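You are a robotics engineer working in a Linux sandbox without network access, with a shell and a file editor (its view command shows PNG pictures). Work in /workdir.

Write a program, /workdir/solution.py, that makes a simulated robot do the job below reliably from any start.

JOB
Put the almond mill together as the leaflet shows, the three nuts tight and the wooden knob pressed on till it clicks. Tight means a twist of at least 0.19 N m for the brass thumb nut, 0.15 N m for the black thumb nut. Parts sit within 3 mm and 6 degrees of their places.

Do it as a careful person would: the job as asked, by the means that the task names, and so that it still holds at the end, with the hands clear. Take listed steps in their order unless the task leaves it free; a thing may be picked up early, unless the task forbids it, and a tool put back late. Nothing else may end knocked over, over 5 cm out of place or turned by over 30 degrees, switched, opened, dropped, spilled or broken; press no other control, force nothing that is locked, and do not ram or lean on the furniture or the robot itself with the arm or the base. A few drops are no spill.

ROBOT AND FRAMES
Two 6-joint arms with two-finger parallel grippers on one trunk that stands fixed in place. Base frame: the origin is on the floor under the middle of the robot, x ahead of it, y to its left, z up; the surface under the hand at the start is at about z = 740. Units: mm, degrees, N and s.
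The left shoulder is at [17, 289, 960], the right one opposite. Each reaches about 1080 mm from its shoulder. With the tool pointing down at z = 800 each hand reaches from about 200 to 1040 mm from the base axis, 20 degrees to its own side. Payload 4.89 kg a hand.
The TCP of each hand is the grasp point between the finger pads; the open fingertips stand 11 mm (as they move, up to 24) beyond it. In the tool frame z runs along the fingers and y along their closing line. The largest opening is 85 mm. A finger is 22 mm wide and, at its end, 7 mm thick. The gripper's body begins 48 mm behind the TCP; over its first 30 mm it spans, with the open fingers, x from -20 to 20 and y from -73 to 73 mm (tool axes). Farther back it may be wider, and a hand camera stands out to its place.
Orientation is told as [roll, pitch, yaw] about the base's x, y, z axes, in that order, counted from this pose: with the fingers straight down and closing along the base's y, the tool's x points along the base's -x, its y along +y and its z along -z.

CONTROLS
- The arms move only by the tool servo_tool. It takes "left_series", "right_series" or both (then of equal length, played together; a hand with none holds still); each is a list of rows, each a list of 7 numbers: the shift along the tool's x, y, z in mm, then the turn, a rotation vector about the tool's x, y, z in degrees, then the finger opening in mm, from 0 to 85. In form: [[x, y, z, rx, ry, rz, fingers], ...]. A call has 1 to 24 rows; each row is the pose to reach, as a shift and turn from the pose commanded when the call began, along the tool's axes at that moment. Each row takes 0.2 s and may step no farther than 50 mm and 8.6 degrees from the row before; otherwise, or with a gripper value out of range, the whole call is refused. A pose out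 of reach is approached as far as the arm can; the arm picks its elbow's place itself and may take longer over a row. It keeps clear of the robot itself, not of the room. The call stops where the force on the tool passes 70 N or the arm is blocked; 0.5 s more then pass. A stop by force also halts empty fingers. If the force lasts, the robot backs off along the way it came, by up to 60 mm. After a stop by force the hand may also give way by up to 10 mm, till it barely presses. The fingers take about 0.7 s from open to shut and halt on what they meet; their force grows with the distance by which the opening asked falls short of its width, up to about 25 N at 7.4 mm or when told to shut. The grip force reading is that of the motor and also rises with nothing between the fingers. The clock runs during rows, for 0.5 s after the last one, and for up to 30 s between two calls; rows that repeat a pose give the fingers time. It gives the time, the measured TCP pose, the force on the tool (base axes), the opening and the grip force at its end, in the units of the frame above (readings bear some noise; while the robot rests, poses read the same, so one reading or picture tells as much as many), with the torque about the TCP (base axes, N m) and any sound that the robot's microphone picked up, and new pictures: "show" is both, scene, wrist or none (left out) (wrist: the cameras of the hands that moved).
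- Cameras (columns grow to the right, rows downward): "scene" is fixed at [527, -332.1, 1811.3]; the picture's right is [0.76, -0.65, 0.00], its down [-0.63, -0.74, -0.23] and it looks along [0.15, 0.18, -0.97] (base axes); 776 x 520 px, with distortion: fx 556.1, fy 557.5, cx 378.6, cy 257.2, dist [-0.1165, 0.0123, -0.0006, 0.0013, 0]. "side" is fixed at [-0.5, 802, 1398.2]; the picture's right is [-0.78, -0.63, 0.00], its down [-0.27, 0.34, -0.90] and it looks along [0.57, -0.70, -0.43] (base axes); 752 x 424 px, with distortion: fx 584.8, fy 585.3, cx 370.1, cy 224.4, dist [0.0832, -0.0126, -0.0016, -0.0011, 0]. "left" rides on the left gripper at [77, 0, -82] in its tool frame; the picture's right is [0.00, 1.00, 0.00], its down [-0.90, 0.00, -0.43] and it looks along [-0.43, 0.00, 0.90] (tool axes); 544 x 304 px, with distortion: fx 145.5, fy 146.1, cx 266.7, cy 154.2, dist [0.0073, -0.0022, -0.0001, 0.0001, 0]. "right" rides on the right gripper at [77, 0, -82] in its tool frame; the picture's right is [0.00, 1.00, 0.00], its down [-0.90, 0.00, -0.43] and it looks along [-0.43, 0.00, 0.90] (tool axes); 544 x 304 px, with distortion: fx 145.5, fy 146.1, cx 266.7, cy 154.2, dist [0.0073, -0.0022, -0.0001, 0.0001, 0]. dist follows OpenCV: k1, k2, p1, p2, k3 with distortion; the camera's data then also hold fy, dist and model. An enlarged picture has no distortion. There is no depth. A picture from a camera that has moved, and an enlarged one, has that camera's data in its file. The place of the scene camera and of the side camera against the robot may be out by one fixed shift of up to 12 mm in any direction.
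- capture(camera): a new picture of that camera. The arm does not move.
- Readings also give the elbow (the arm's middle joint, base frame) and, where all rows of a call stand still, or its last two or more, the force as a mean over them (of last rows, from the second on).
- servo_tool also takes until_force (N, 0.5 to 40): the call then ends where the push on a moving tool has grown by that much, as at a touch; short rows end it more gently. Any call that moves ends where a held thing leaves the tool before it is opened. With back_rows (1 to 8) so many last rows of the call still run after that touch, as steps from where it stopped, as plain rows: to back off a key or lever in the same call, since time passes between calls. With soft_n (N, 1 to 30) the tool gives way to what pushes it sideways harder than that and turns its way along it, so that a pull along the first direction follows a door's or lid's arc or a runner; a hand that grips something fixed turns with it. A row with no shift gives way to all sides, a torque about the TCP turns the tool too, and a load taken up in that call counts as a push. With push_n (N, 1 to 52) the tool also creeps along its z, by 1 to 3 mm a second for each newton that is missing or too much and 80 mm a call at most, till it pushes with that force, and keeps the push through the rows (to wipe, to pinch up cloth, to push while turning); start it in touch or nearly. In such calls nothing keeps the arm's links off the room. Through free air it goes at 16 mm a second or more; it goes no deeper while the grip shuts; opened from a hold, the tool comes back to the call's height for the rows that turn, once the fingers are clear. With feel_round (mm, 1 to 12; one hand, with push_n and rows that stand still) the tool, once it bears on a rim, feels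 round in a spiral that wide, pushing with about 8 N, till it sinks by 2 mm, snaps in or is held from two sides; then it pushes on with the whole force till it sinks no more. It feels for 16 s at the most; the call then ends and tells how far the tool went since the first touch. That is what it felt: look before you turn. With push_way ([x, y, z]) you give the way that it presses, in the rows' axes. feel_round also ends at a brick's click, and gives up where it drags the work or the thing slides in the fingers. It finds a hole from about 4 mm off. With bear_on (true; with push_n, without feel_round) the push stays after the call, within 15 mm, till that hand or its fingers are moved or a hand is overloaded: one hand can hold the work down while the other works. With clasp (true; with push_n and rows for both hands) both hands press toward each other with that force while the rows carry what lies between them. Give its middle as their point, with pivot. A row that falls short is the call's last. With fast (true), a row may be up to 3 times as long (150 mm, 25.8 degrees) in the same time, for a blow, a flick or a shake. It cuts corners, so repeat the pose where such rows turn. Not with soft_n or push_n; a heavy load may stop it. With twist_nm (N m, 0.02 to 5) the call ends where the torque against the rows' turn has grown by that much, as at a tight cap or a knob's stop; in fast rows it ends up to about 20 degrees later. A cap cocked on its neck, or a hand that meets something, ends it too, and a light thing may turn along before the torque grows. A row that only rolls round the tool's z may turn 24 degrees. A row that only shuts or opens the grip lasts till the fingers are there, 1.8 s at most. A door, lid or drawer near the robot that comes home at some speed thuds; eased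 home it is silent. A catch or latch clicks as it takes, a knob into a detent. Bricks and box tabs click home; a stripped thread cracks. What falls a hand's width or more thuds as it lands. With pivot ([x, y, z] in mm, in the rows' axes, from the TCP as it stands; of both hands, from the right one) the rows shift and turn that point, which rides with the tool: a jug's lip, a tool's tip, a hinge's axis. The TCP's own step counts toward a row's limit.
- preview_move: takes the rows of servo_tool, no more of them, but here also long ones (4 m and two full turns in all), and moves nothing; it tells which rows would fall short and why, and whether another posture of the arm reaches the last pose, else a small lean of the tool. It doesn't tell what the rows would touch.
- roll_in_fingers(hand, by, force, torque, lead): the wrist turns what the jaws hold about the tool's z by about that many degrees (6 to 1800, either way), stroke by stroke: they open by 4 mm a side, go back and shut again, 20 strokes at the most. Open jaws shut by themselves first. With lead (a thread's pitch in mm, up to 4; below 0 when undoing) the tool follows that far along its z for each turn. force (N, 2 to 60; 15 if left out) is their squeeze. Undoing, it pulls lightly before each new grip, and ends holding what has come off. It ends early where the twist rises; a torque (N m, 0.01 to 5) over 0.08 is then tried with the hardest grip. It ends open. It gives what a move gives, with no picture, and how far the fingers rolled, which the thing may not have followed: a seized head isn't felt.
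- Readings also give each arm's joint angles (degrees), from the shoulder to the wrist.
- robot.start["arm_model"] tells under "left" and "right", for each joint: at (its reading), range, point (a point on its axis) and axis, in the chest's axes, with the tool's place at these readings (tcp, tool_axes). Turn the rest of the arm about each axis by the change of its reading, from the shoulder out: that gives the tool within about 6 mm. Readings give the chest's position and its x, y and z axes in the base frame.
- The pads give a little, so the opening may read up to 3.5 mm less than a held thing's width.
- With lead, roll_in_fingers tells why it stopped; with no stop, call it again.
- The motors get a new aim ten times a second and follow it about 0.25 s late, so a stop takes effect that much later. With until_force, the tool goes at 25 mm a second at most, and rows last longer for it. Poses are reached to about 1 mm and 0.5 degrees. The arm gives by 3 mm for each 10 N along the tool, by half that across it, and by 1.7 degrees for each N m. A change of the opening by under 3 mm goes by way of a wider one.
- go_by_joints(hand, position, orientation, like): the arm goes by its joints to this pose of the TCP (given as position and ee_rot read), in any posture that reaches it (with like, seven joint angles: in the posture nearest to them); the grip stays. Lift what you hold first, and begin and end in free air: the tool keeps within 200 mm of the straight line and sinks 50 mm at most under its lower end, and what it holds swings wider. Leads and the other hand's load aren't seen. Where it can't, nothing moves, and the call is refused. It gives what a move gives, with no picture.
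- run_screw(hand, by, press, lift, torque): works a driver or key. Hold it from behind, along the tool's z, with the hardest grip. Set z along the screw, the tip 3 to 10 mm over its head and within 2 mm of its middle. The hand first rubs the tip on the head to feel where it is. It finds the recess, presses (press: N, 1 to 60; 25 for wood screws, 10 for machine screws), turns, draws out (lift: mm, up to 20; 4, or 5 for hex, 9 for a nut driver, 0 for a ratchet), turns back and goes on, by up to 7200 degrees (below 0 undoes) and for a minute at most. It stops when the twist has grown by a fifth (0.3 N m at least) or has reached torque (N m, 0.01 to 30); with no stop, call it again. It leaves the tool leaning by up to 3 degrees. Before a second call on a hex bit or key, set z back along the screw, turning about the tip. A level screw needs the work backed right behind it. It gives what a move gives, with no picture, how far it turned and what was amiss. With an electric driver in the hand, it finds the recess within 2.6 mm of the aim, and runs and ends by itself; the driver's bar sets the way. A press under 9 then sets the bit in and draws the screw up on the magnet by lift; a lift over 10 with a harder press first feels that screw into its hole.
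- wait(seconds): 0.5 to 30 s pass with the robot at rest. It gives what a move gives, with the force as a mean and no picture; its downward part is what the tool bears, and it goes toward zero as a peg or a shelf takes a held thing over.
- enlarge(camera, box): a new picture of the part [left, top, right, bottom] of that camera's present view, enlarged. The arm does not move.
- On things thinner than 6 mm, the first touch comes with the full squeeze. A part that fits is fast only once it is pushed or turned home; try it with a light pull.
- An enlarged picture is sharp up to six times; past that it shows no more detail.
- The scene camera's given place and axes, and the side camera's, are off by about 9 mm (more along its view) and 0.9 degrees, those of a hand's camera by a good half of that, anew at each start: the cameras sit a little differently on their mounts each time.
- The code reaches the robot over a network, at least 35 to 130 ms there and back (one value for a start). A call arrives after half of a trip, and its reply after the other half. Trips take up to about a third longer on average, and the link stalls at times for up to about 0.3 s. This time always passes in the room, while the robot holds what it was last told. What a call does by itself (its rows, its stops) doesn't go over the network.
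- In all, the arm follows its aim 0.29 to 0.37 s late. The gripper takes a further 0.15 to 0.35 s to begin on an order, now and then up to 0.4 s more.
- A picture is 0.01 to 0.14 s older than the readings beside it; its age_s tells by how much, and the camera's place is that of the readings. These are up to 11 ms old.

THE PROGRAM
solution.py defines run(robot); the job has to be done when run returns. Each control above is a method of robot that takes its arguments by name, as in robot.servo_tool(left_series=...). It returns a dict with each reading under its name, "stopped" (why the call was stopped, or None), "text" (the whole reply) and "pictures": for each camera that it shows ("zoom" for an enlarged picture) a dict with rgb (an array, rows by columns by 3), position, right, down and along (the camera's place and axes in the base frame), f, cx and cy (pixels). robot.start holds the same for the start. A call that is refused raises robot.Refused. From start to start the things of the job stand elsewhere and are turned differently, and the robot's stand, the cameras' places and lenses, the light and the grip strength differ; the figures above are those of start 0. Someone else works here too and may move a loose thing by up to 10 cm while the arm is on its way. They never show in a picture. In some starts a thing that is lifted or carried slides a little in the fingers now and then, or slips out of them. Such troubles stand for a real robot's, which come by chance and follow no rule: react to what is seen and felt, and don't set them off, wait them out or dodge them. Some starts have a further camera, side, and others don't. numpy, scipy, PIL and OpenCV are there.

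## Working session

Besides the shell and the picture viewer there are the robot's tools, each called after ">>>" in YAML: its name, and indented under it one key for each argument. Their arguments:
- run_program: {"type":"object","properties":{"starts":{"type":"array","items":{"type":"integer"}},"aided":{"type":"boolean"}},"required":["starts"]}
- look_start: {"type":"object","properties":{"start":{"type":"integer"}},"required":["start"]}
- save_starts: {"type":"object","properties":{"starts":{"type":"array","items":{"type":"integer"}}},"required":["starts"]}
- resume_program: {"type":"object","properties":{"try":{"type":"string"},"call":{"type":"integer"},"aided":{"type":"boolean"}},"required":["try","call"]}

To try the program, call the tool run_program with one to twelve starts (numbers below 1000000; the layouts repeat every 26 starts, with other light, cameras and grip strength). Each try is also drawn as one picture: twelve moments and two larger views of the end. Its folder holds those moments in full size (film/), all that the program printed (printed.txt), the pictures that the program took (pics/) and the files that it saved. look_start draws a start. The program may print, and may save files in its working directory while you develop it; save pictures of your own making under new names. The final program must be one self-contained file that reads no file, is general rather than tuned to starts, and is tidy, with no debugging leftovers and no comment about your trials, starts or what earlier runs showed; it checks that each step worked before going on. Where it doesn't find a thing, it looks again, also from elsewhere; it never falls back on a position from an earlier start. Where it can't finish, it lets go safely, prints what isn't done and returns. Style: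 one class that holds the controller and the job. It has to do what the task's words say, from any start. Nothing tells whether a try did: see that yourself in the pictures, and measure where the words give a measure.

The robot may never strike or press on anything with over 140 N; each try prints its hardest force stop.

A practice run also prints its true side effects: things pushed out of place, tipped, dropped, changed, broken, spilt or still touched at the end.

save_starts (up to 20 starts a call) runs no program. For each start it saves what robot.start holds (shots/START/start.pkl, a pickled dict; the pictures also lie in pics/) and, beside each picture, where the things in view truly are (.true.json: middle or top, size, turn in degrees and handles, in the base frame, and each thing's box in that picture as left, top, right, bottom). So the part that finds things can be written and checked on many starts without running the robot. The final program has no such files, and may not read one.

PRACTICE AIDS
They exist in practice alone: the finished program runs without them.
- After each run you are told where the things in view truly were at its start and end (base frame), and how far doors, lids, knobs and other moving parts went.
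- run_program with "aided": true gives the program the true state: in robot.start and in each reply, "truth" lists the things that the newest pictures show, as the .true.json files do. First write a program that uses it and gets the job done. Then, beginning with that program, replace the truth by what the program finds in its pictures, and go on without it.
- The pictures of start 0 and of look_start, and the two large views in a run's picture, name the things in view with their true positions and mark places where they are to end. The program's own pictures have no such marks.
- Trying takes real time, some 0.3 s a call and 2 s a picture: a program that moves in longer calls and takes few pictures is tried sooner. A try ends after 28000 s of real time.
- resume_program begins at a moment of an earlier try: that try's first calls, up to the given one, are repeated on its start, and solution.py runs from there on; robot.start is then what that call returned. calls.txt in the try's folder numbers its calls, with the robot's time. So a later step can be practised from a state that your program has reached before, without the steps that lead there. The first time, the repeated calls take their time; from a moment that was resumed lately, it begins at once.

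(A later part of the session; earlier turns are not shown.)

View /workdir/dev/leaf_a.png

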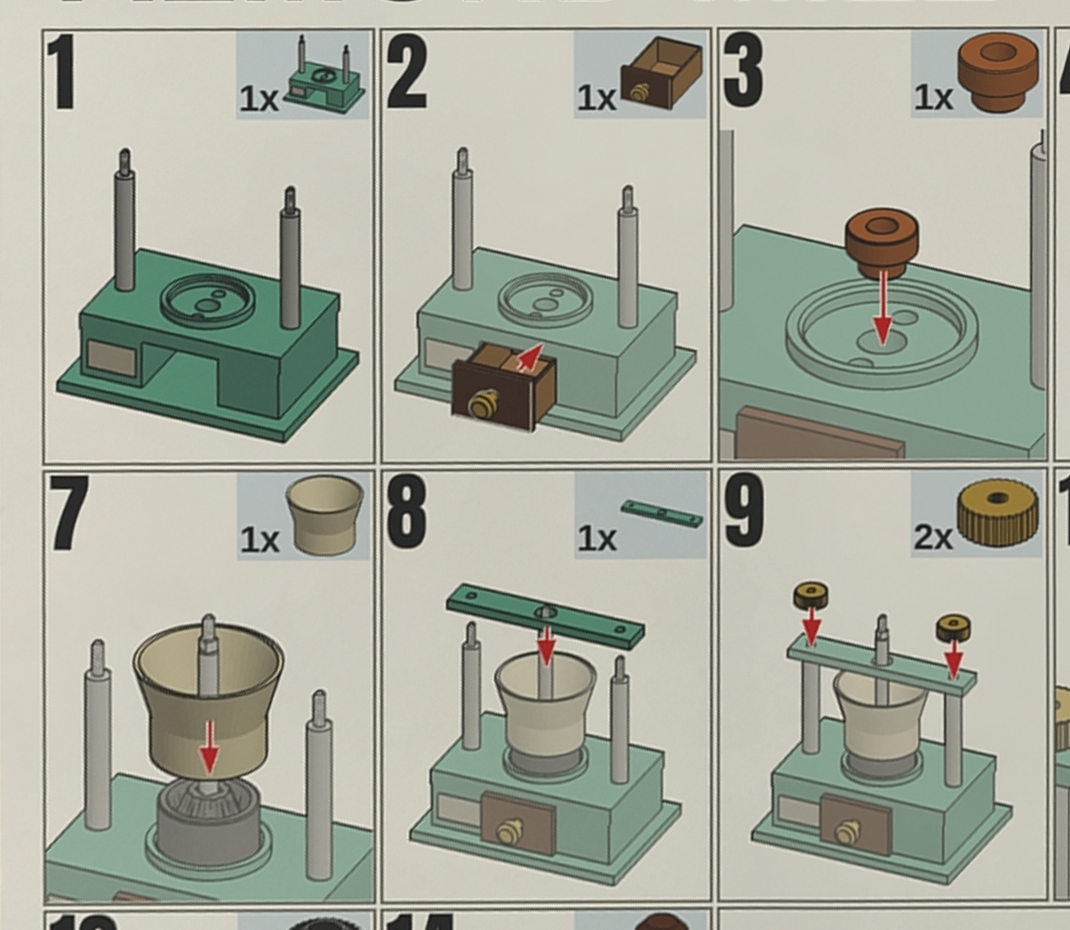

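View /workdir/dev/leaf_b.png

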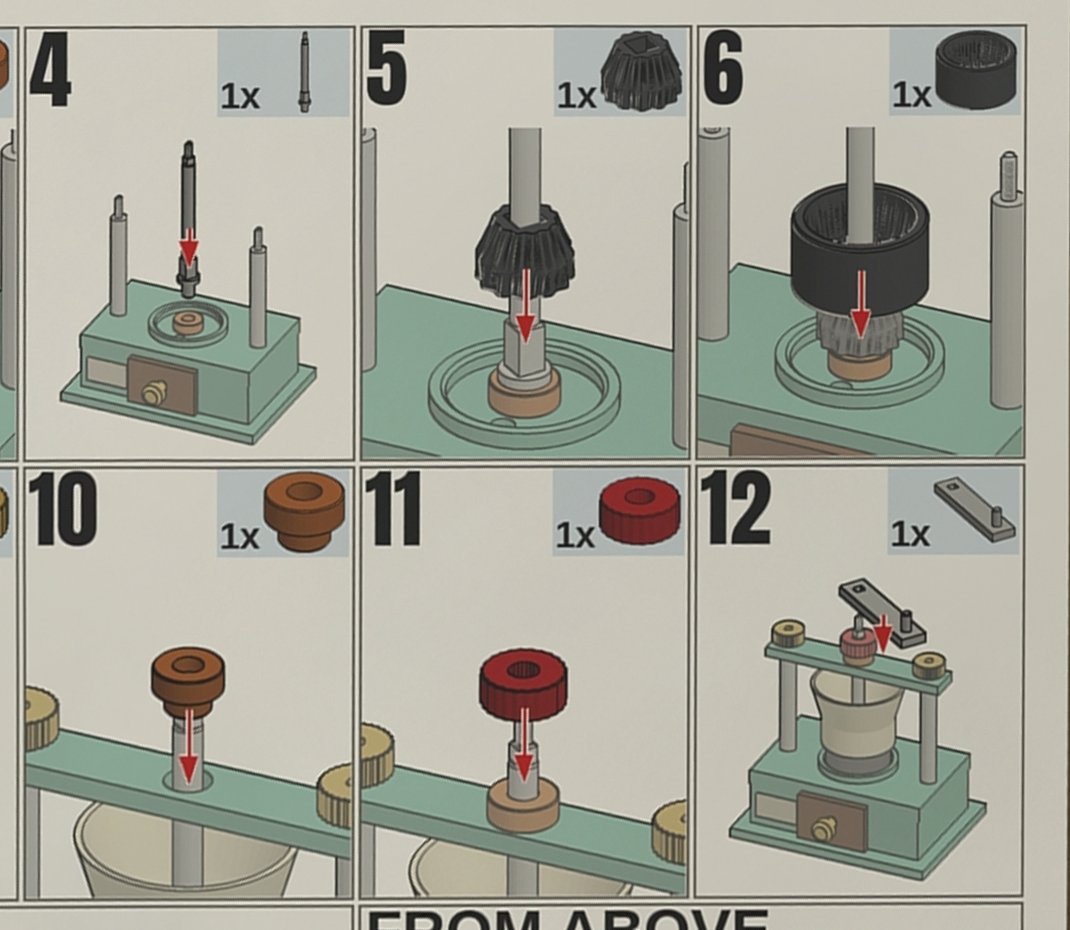

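View /workdir/dev/leaf_c.png

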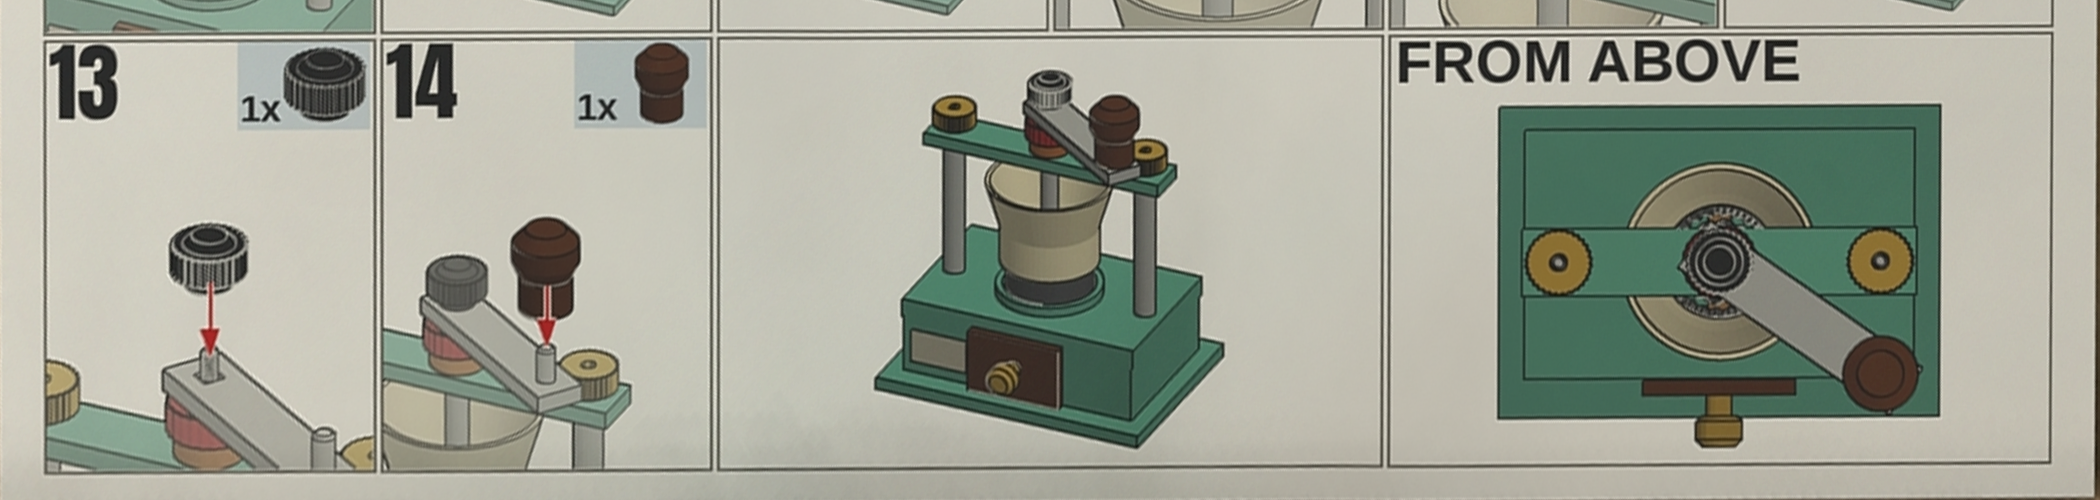

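View /workdir/dev/a.png

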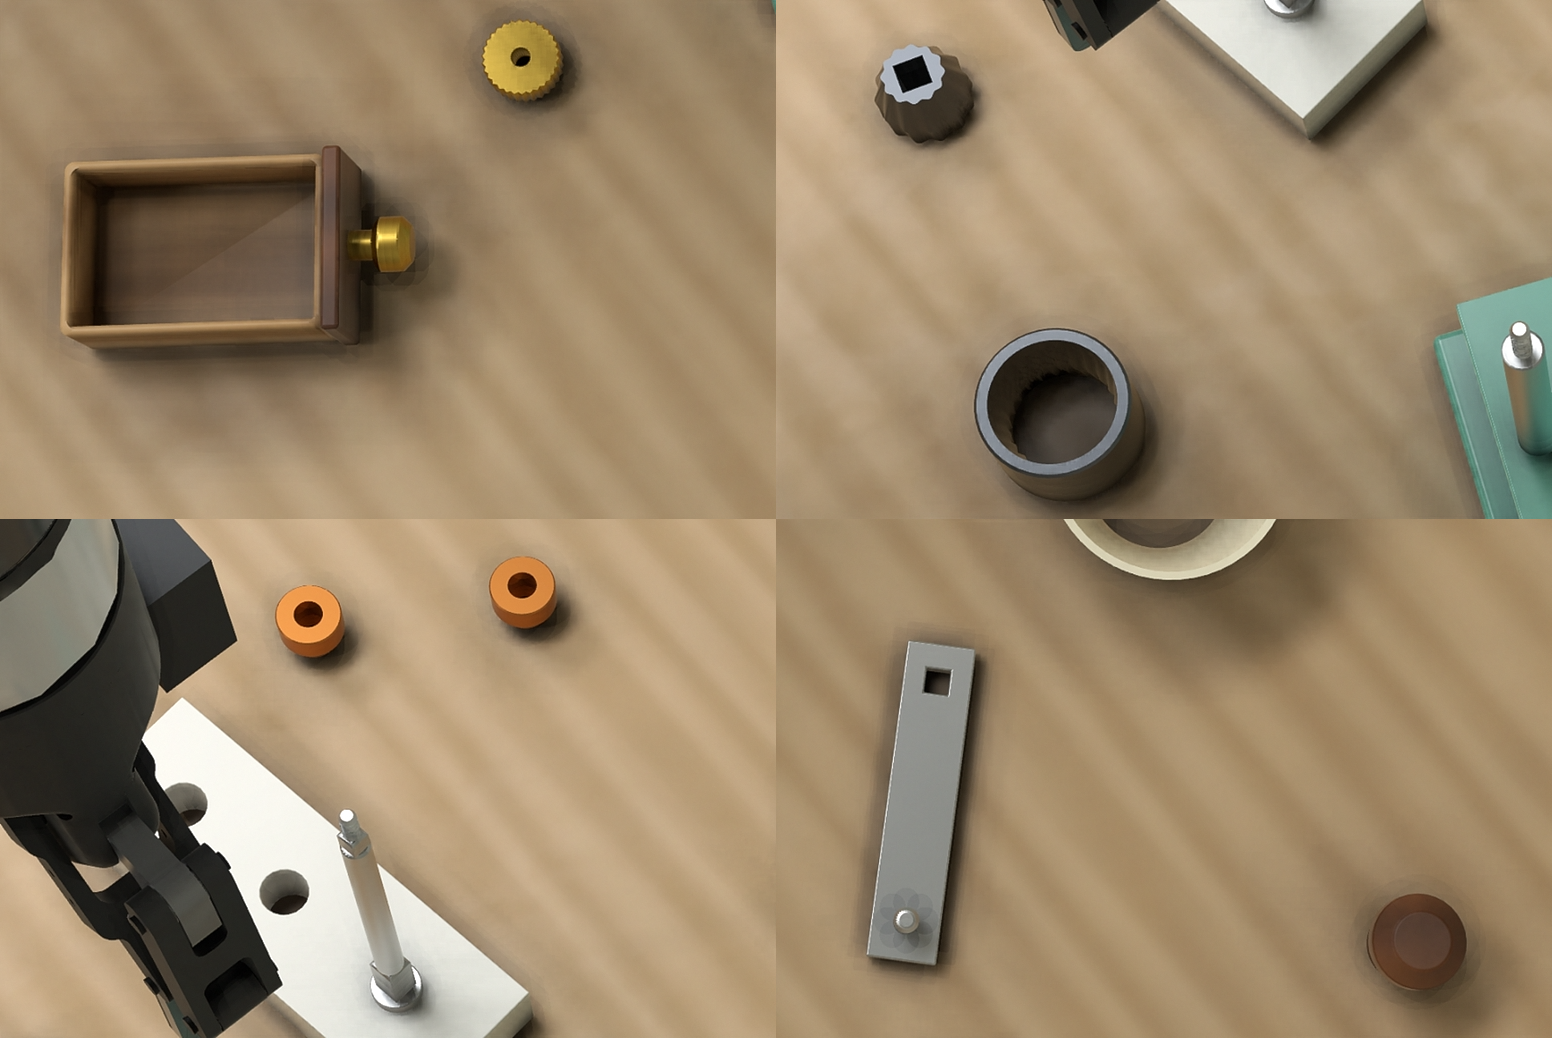

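View /workdir/dev/b.png

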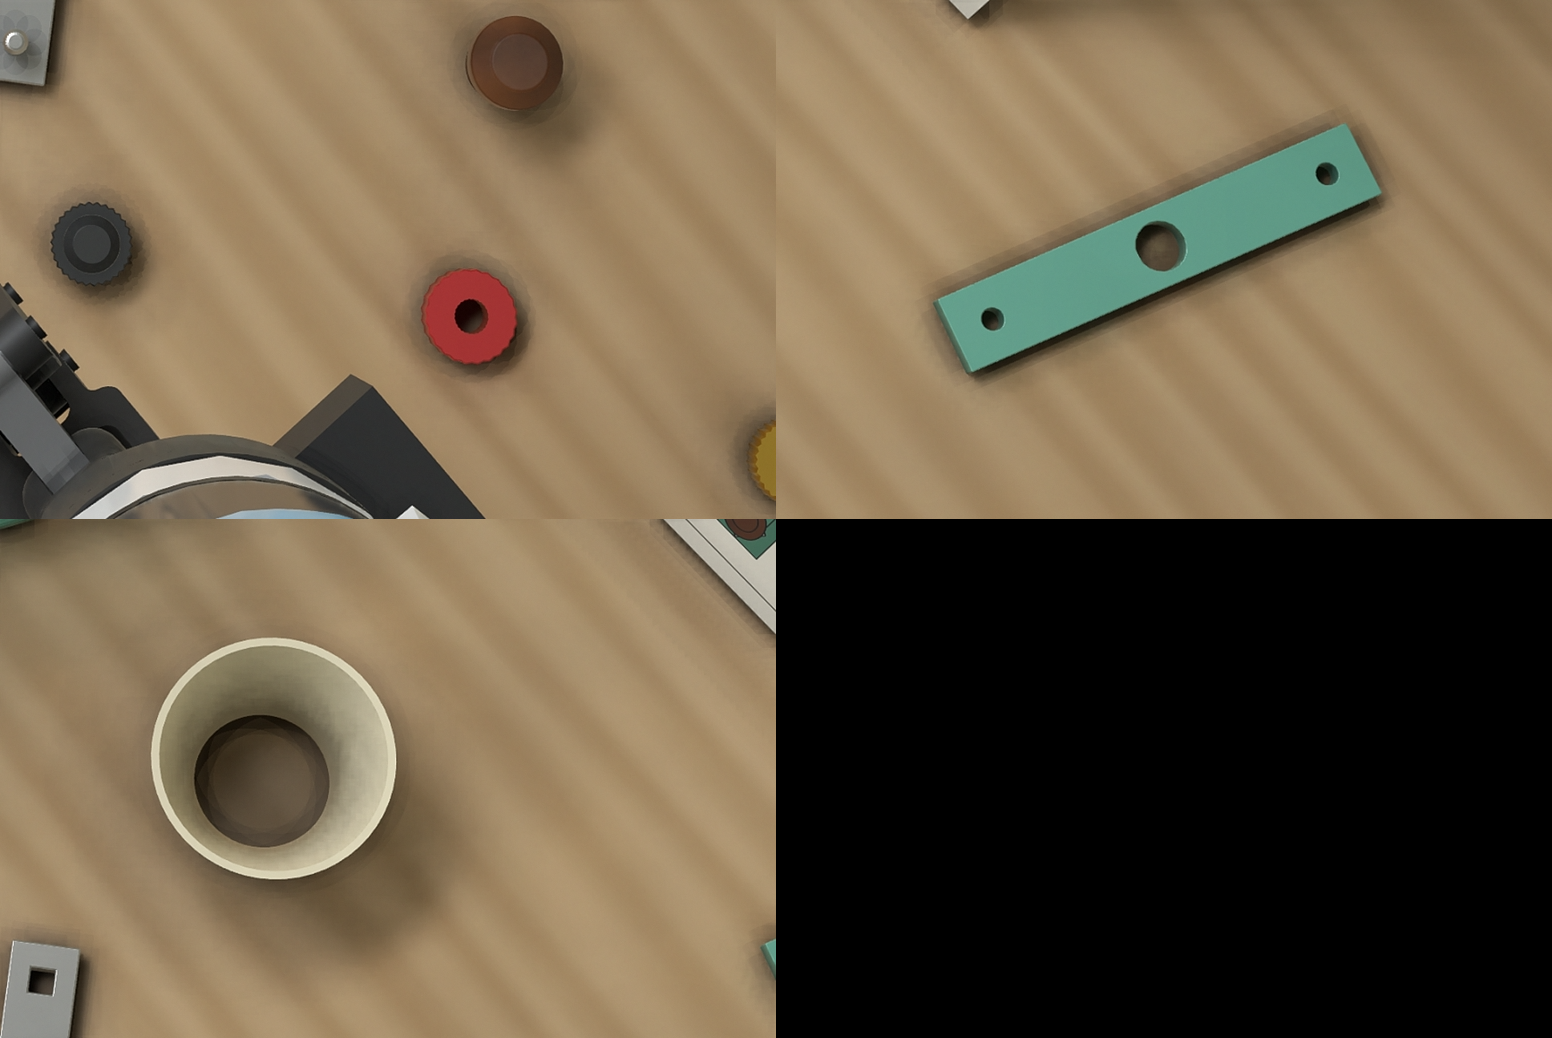

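View /workdir/dev/c.png

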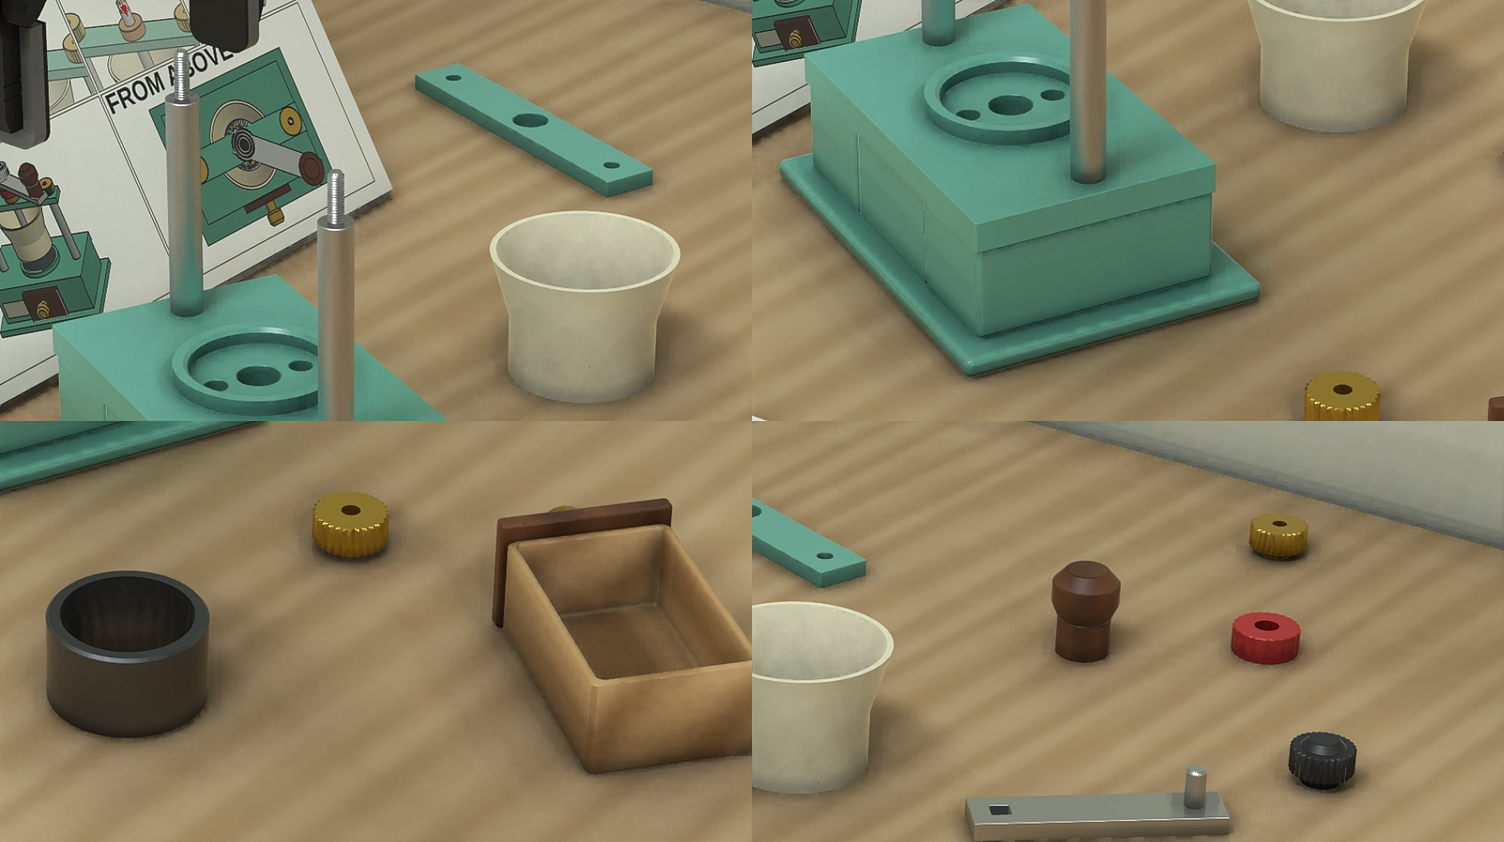

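View /workdir/dev/d.png

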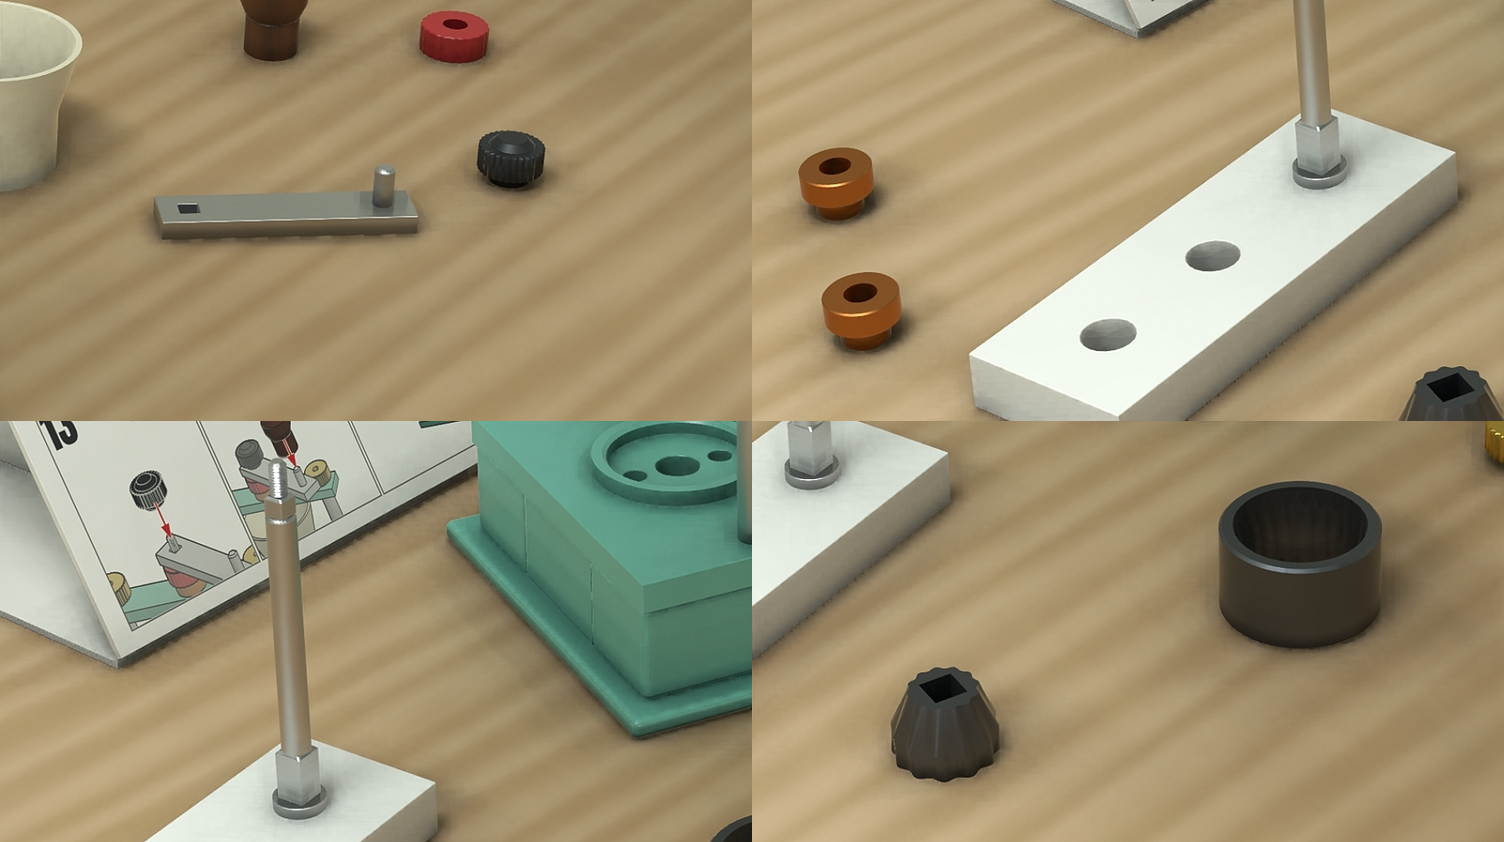

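```bash
cd /workdir; cat > dev/u.py <<'E'
import cv2,numpy as np,json,pickle
def grid(ims,n):
    h=max(i.shape[0] for i in ims);w=max(i.shape[1] for i in ims)
    ims=[cv2.copyMakeBorder(i,0,h-i.shape[0],0,w-i.shape[1],0) for i in ims]
    while len(ims)%n: ims.append(ims[0]*0)
    return np.vstack([np.hstack(ims[k:k+n]) for k in range(0,len(ims),n)])
E
cd dev; python3 - <<'E'
from u import *
for k in range(2):
    ims=[cv2.resize(cv2.imread(f'../shots/{s}/pics/000_scene.png'),None,fx=.8,fy=.8,interpolation=cv2.INTER_AREA) for s in range(1+9*k,10+9*k)]
    cv2.imwrite(f'g{k}.png',grid(ims,3))
for s in range(20):
    st=pickle.load(open(f'../shots/{s}/start.pkl','rb'))
    T={}
    for c in st['pictures']:
        for t in json.load(open(f'../shots/{s}/pics/000_{c}.true.json'))['things']:
            T[(t['name'],tuple(t['centre']))]=t
    p=st['pictures']['scene']
    b=[t for t in T.values() if t['name']=='mill body'][0]
    xs=np.array([t['centre'] for t in T.values()])
    print(s,len(T),list(st['pictures']),p['position'],np.round(p['along'],2),p['rgb'].shape,round(p['f']),'body',b['centre'],b['yaw'],b['foot_top_z'],'x',xs[:,0].min(),xs[:,0].max(),'y',xs[:,1].min(),xs[:,1].max(), st['chest position'], set(t['tilt'] for t in T.values()))
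    if s==0: S0={t['name']:t['size'] for t in T.values()}
    for t in T.values():
        if t['name'] not in S0 or np.abs(np.array(S0[t['name']])-t['size']).max()>1: print('   ',t)
print({k:(v if k!='rgb' else v.shape) for k,v in p.items()})
E
```

```text
0 16 ['scene', 'right', 'left', 'side'] [ 527.  -332.1 1811.3] [ 0.15  0.18 -0.97] (520, 776, 3) 556 body [743.0, -94.0, 821.0] -24.0 [740.0, 903.0] x 464.0 871.0 y -571.0 253.0 [-0.2, 0.1, 960.1] {0}
1 16 ['scene', 'right', 'left', 'side'] [ 373.8 -287.2 1778. ] [ 0.27  0.04 -0.96] (520, 776, 3) 642 body [655.0, -170.0, 821.0] -90.0 [740.0, 903.0] x 412.0 787.0 y -557.0 179.0 [-0.1, 0.0, 960.0] {0}
2 16 ['scene', 'right', 'left', 'side'] [ 324.2 -283.4 2094.4] [ 0.34  0.05 -0.94] (520, 776, 3) 642 body [726.0, -153.0, 821.0] -89.0 [740.0, 903.0] x 559.0 988.0 y -600.0 154.0 [0.1, 0.0, 960.0] {0}
3 16 ['scene', 'right', 'left', 'side'] [ 463.   -53.8 1759.1] [ 0.3  -0.07 -0.95] (520, 776, 3) 601 body [707.0, -77.0, 821.0] -94.0 [740.0, 903.0] x 487.0 921.0 y -411.0 219.0 [-0.0, 0.2, 960.3] {0}
4 16 ['scene', 'right', 'left', 'side'] [ 781.5 -174.6 1836.2] [-0.18  0.02 -0.98] (520, 776, 3) 479 body [676.0, -135.0, 821.0] -44.0 [740.0, 903.0] x 405.0 917.0 y -454.0 288.0 [0.0, 0.1, 959.8] {0}
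5 16 ['scene', 'right', 'left', 'side'] [ 853.4 -118.5 1805.3] [-0.15 -0.11 -0.98] (520, 776, 3) 482 body [764.0, -206.0, 821.0] -92.0 [740.0, 903.0] x 603.0 946.0 y -532.0 175.0 [-0.0, 0.1, 960.1] {0}
6 16 ['scene', 'right', 'left', 'side'] [ 492.3 -217.3 1795.4] [ 0.21  0.1  -0.97] (520, 776, 3) 558 body [760.0, -36.0, 821.0] -84.0 [740.0, 903.0] x 609.0 971.0 y -424.0 286.0 [0.0, 0.0, 960.0] {0}
7 15 ['scene', 'right', 'left', 'side'] [ 477.5 -350.1 1788.4] [ 0.2   0.14 -0.97] (520, 776, 3) 467 body [755.0, -120.0, 821.0] -90.0 [740.0, 903.0] x 544.0 856.0 y -517.0 261.0 [0.1, 0.2, 959.9] {0, 180}
8 16 ['scene', 'right', 'left', 'side'] [ 404.  -189.5 1791.2] [ 0.27  0.06 -0.96] (520, 776, 3) 642 body [708.0, -85.0, 821.0] -90.0 [740.0, 903.0] x 483.0 896.0 y -434.0 254.0 [-0.0, -0.0, 960.1] {0}
9 16 ['scene', 'right', 'left', 'side'] [ 779.  -115.4 1833.9] [-0.13  0.06 -0.99] (520, 776, 3) 517 body [708.0, -73.0, 821.0] -76.0 [740.0, 903.0] x 374.0 831.0 y -480.0 300.0 [0.2, 0.1, 960.0] {0}
10 16 ['scene', 'right', 'left', 'side'] [ 429.3  100.7 1766.9] [ 0.21 -0.26 -0.94] (520, 776, 3) 630 body [705.0, -70.0, 821.0] -90.0 [740.0, 903.0] x 416.0 851.0 y -465.0 295.0 [0.0, 0.0, 959.9] {0}
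11 16 ['scene', 'right', 'left', 'side'] [ 649.6 -204.5 1880.4] [ 0.15  0.06 -0.99] (520, 776, 3) 477 body [805.0, -120.0, 821.0] -90.0 [740.0, 903.0] x 627.0 1060.0 y -478.0 217.0 [-0.1, 0.0, 960.0] {0}
12 16 ['scene', 'right', 'left', 'side'] [ 436.8 -185.8 1749.9] [ 0.17  0.09 -0.98] (520, 776, 3) 491 body [773.0, -59.0, 821.0] -76.0 [740.0, 903.0] x 492.0 862.0 y -432.0 257.0 [-0.1, -0.1, 959.9] {0}
13 16 ['scene', 'right', 'left', 'side'] [ 458.3 -159.5 1793.5] [ 0.24 -0.11 -0.96] (520, 776, 3) 555 body [691.0, -156.0, 821.0] -99.0 [740.0, 903.0] x 411.0 893.0 y -596.0 209.0 [-0.0, -0.0, 960.1] {0}
14 16 ['scene', 'right', 'left', 'side'] [ 412.4 -368.2 1752.3] [ 0.29  0.12 -0.95] (520, 776, 3) 564 body [728.0, -162.0, 821.0] -30.0 [740.0, 903.0] x 520.0 921.0 y -534.0 211.0 [0.1, -0.0, 960.0] {0}
15 15 ['scene', 'right', 'left', 'side'] [ 927.3 -228.3 1868. ] [-0.21  0.03 -0.98] (520, 776, 3) 536 body [747.0, -155.0, 821.0] -90.0 [740.0, 903.0] x 509.0 965.0 y -531.0 213.0 [0.0, -0.1, 960.0] {0}
16 16 ['scene', 'right', 'left', 'side'] [ 289.6  205.8 2062.7] [ 0.3  -0.24 -0.92] (520, 776, 3) 642 body [778.0, -56.0, 821.0] 92.0 [740.0, 903.0] x 475.0 858.0 y -464.0 267.0 [-0.2, 0.0, 960.0] {0}
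17 16 ['scene', 'right', 'left', 'side'] [ 153.1 -140.4 1748.4] [ 0.36  0.03 -0.93] (520, 776, 3) 591 body [605.0, -70.0, 821.0] -90.0 [740.0, 903.0] x 366.0 733.0 y -377.0 287.0 [0.0, -0.1, 960.1] {0}
18 15 ['scene', 'right', 'left', 'side'] [ 740.  -316.9 1777.3] [-0.09  0.18 -0.98] (520, 776, 3) 500 body [662.0, -60.0, 821.0] -90.0 [740.0, 903.0] x 494.0 798.0 y -490.0 277.0 [0.1, -0.0, 960.1] {0}
19 16 ['scene', 'right', 'left', 'side'] [ 330.5 -387.2 1797. ] [ 0.27  0.28 -0.92] (520, 776, 3) 533 body [566.0, -12.0, 821.0] -92.0 [740.0, 903.0] x 487.0 875.0 y -496.0 297.0 [-0.1, 0.0, 960.1] {0}
{'position': array([ 330.5, -387.2, 1797. ]), 'right': array([ 0.7198, -0.6942,  0.    ]), 'down': array([-0.6411, -0.6648, -0.3835]), 'along': array([ 0.2662,  0.2761, -0.9235]), 'f': 533.4, 'cx': 378.6, 'cy': 257.2, 'fy': 534.7, 'dist': array([-0.1165,  0.0123, -0.0006,  0.0013,  0.    ]), 'model': 'radial', 'age_s': 0.015, 'rgb': (520, 776, 3)}
```

View /workdir/dev/g0.png

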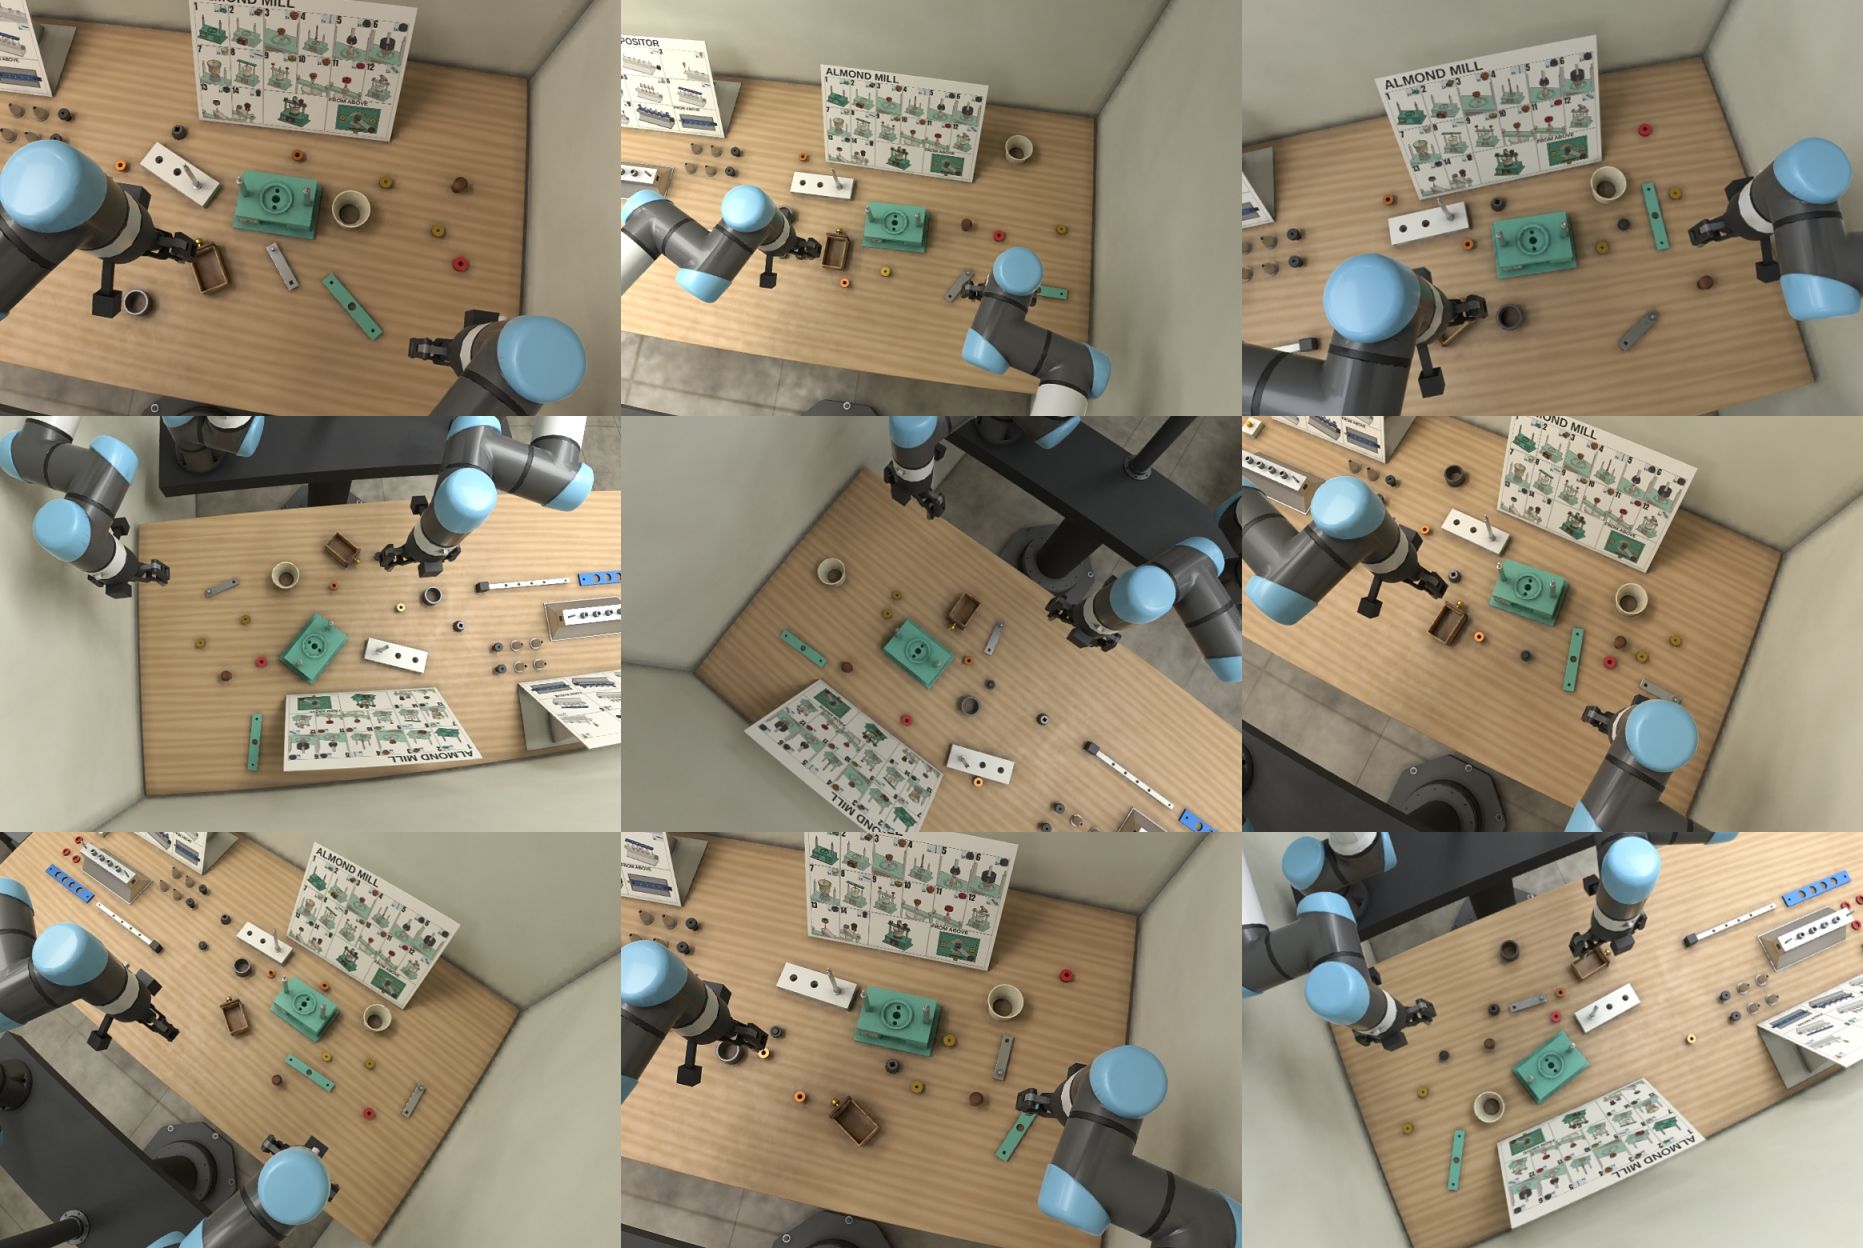

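```bash
cd /workdir/dev; python3 - <<'E'
from u import *
for s in range(20):
    st=pickle.load(open(f'../shots/{s}/start.pkl','rb'))
    T={}
    for c in st['pictures']:
        for t in json.load(open(f'../shots/{s}/pics/000_{c}.true.json'))['things']:
            T[(t['name'],tuple(t['centre']))]=t
    print(s, st['left_position'], st['right_position'], st['left_ee_rot'], st['right_ee_rot'],[ (t['name'][-7:],int(t['centre'][0]),int(t['centre'][1]),int(t['yaw'])) for t in T.values() if t['name'] in ('flour drawer','mill spindle','parts block','mill bridge','mill crank')])
    for t in T.values():
        if t['tilt']: print('   ',t)
    if len(T)<16: print([t['name'] for t in T.values()])
E
```

```text
0 [640.9, 86.7, 1006.8] [504.6, -429.9, 1074.9] [0.0, 0.0, 0.0] [0.0, 0.0, 0.0] [(' drawer', 464, -58, 51), ('spindle', 729, 118, -83), (' bridge', 871, -442, -18), ('l crank', 591, -291, -138), ('s block', 723, 167, -83)]
1 [471.9, -46.8, 1109.6] [400.7, -482.2, 1035.6] [0.0, 0.0, 0.0] [0.0, 0.0, 0.0] [(' drawer', 511, -51, 120), ('spindle', 669, 1, -115), (' bridge', 474, -350, 49), ('l crank', 532, -201, 38), ('s block', 690, 46, -115)]
2 [559.6, 29.1, 1046.5] [523.4, -406.8, 1019.7] [0.0, 0.0, 0.0] [-0.1, 0.0, 0.1] [(' drawer', 647, -5, 89), ('spindle', 819, 18, -90), (' bridge', 607, -549, 88), ('l crank', 595, -341, -32), ('s block', 818, 68, -90)]
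3 [553.6, 85.2, 1067.0] [598.1, -379.5, 1005.3] [0.0, 0.0, 0.0] [0.0, 0.0, 0.0] [(' drawer', 579, 130, -151), ('spindle', 802, 87, -89), (' bridge', 716, -352, 178), ('l crank', 487, -251, -59), ('s block', 801, 137, -89)]
4 [556.3, 66.4, 1078.4] [542.6, -489.6, 1072.3] [0.0, 0.0, 0.0] [0.0, 0.0, 0.0] [(' drawer', 405, -19, 133), ('spindle', 702, 44, -109), (' bridge', 917, -321, -10), ('l crank', 475, -386, -71), ('s block', 718, 91, -109)]
5 [559.1, 41.0, 1029.6] [522.8, -392.9, 1016.0] [0.0, 0.0, 0.0] [-0.1, 0.0, 0.1] [(' drawer', 605, -173, 91), ('spindle', 921, 55, -70), (' bridge', 946, -472, -88), ('l crank', 603, -60, -170), ('s block', 904, 102, -70)]
6 [612.1, 102.7, 1066.2] [532.6, -333.5, 1038.8] [0.0, 0.0, 0.0] [0.0, 0.0, 0.0] [(' drawer', 614, 107, 84), ('spindle', 849, 109, -91), (' bridge', 657, -204, 15), ('l crank', 671, -424, -93), ('s block', 850, 159, -91)]
7 [473.6, 22.5, 1109.8] [430.8, -358.3, 1080.5] [0.0, -0.1, 0.0] [0.0, 0.0, 0.0] [(' drawer', 620, 32, 147), ('spindle', 856, 55, -87), (' bridge', 617, -240, -88), ('l crank', 724, -517, 4)]
    {'name': 'bronze bush', 'centre': [787.0, 28.0, 748.0], 'size': [24.0, 24.0, 17.0], 'yaw': -12.0, 'tilt': 180, 'foot_top_z': [740.0, 757.0], 'box': [319, 276, 329, 286]}
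['mill body', 'flour drawer', 'bronze bush', 'mill spindle', 'grinding cone', 'grinding ring', 'mill hopper', 'mill bridge', 'bronze bush', 'red collar', 'mill crank', 'brass thumb nut', 'brass thumb nut', 'black thumb nut', 'wooden knob']
8 [541.1, 146.5, 1023.2] [531.8, -390.1, 1029.7] [0.0, 0.0, 0.1] [-0.1, 0.0, 0.1] [(' drawer', 483, -38, 148), ('spindle', 745, 58, -96), (' bridge', 538, -385, -23), ('l crank', 679, -324, 177), ('s block', 750, 108, -96)]
9 [549.8, 109.3, 1053.2] [546.4, -316.0, 1046.7] [0.0, 0.0, 0.0] [0.0, 0.0, 0.0] [(' drawer', 495, 147, -171), ('spindle', 631, 79, -85), (' bridge', 831, -394, -30), ('l crank', 526, -60, 84), ('s block', 626, 129, -85)]
10 [564.9, 199.2, 1056.9] [556.2, -316.7, 1042.5] [0.0, 0.0, 0.0] [0.0, 0.0, 0.0] [(' drawer', 643, 295, 113), ('spindle', 769, 137, -84), (' bridge', 416, -238, 92), ('l crank', 651, -312, 88), ('s block', 764, 187, -84)]
11 [651.2, 202.0, 1002.7] [525.1, -364.1, 1012.5] [0.0, 0.0, 0.0] [0.0, 0.0, 0.0] [(' drawer', 693, 61, -89), ('spindle', 869, 21, -91), (' bridge', 851, -336, 94), ('l crank', 627, -47, 160), ('s block', 870, 71, -91)]
12 [540.9, 147.4, 1101.3] [446.0, -339.6, 1094.4] [0.0, 0.0, 0.1] [0.0, 0.0, 0.0] [(' drawer', 514, 39, 63), ('spindle', 771, 109, -99), (' bridge', 708, -252, -95), ('l crank', 587, -201, 88), ('s block', 779, 158, -99)]
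13 [560.5, -3.6, 1089.2] [563.1, -491.4, 1108.0] [0.0, 0.0, 0.0] [0.0, 0.0, 0.0] [(' drawer', 459, -301, -5), ('spindle', 720, 15, -89), (' bridge', 687, -461, -92), ('l crank', 626, -332, -107), ('s block', 719, 65, -89)]
14 [560.4, 11.3, 1052.0] [531.0, -571.4, 1070.6] [0.0, 0.0, 0.0] [0.0, -0.1, 0.0] [(' drawer', 539, -287, -84), ('spindle', 804, 21, -88), (' bridge', 534, -507, 174), ('l crank', 520, -75, -54), ('s block', 802, 71, -88)]
15 [474.1, 10.6, 1109.6] [591.2, -457.7, 1101.5] [0.0, 0.0, 0.0] [0.0, 0.0, 0.0] [(' drawer', 564, -65, -5), ('spindle', 871, 16, -93), (' bridge', 965, -531, 25), ('l crank', 630, -467, 167)]
['mill body', 'flour drawer', 'bronze bush', 'mill spindle', 'grinding cone', 'grinding ring', 'mill hopper', 'mill bridge', 'bronze bush', 'red collar', 'mill crank', 'brass thumb nut', 'brass thumb nut', 'black thumb nut', 'wooden knob']
16 [554.8, 77.9, 1002.1] [496.5, -388.2, 1107.5] [0.0, 0.0, 0.0] [-0.1, -0.1, 0.1] [(' drawer', 654, -139, -179), ('spindle', 745, 102, -102), (' bridge', 523, -452, -74), ('l crank', 482, -134, 158), ('s block', 755, 150, -102)]
17 [555.6, 73.1, 1031.2] [671.6, -370.9, 1100.4] [0.0, 0.0, 0.0] [-0.1, 0.0, 0.1] [(' drawer', 519, 62, -88), ('spindle', 658, 79, -93), (' bridge', 420, -80, -62), ('l crank', 546, -294, 30), ('s block', 661, 128, -93)]
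18 [472.1, 45.2, 1100.4] [561.9, -408.3, 1041.1] [0.0, 0.0, 0.0] [0.0, 0.0, 0.0] [(' drawer', 529, 165, -7), ('spindle', 777, 99, -80), (' bridge', 683, -295, 168), ('l crank', 550, -462, -54)]
['mill body', 'flour drawer', 'bronze bush', 'mill spindle', 'grinding cone', 'grinding ring', 'mill hopper', 'mill bridge', 'bronze bush', 'red collar', 'mill crank', 'brass thumb nut', 'brass thumb nut', 'black thumb nut', 'wooden knob']
19 [553.9, 86.4, 1029.7] [423.5, -367.5, 1056.5] [0.0, 0.0, 0.0] [0.0, -0.1, 0.0] [(' drawer', 755, -106, 3), ('spindle', 796, 81, -81), (' bridge', 674, -75, 100), ('l crank', 554, -190, 159), ('s block', 788, 131, -81)]
```

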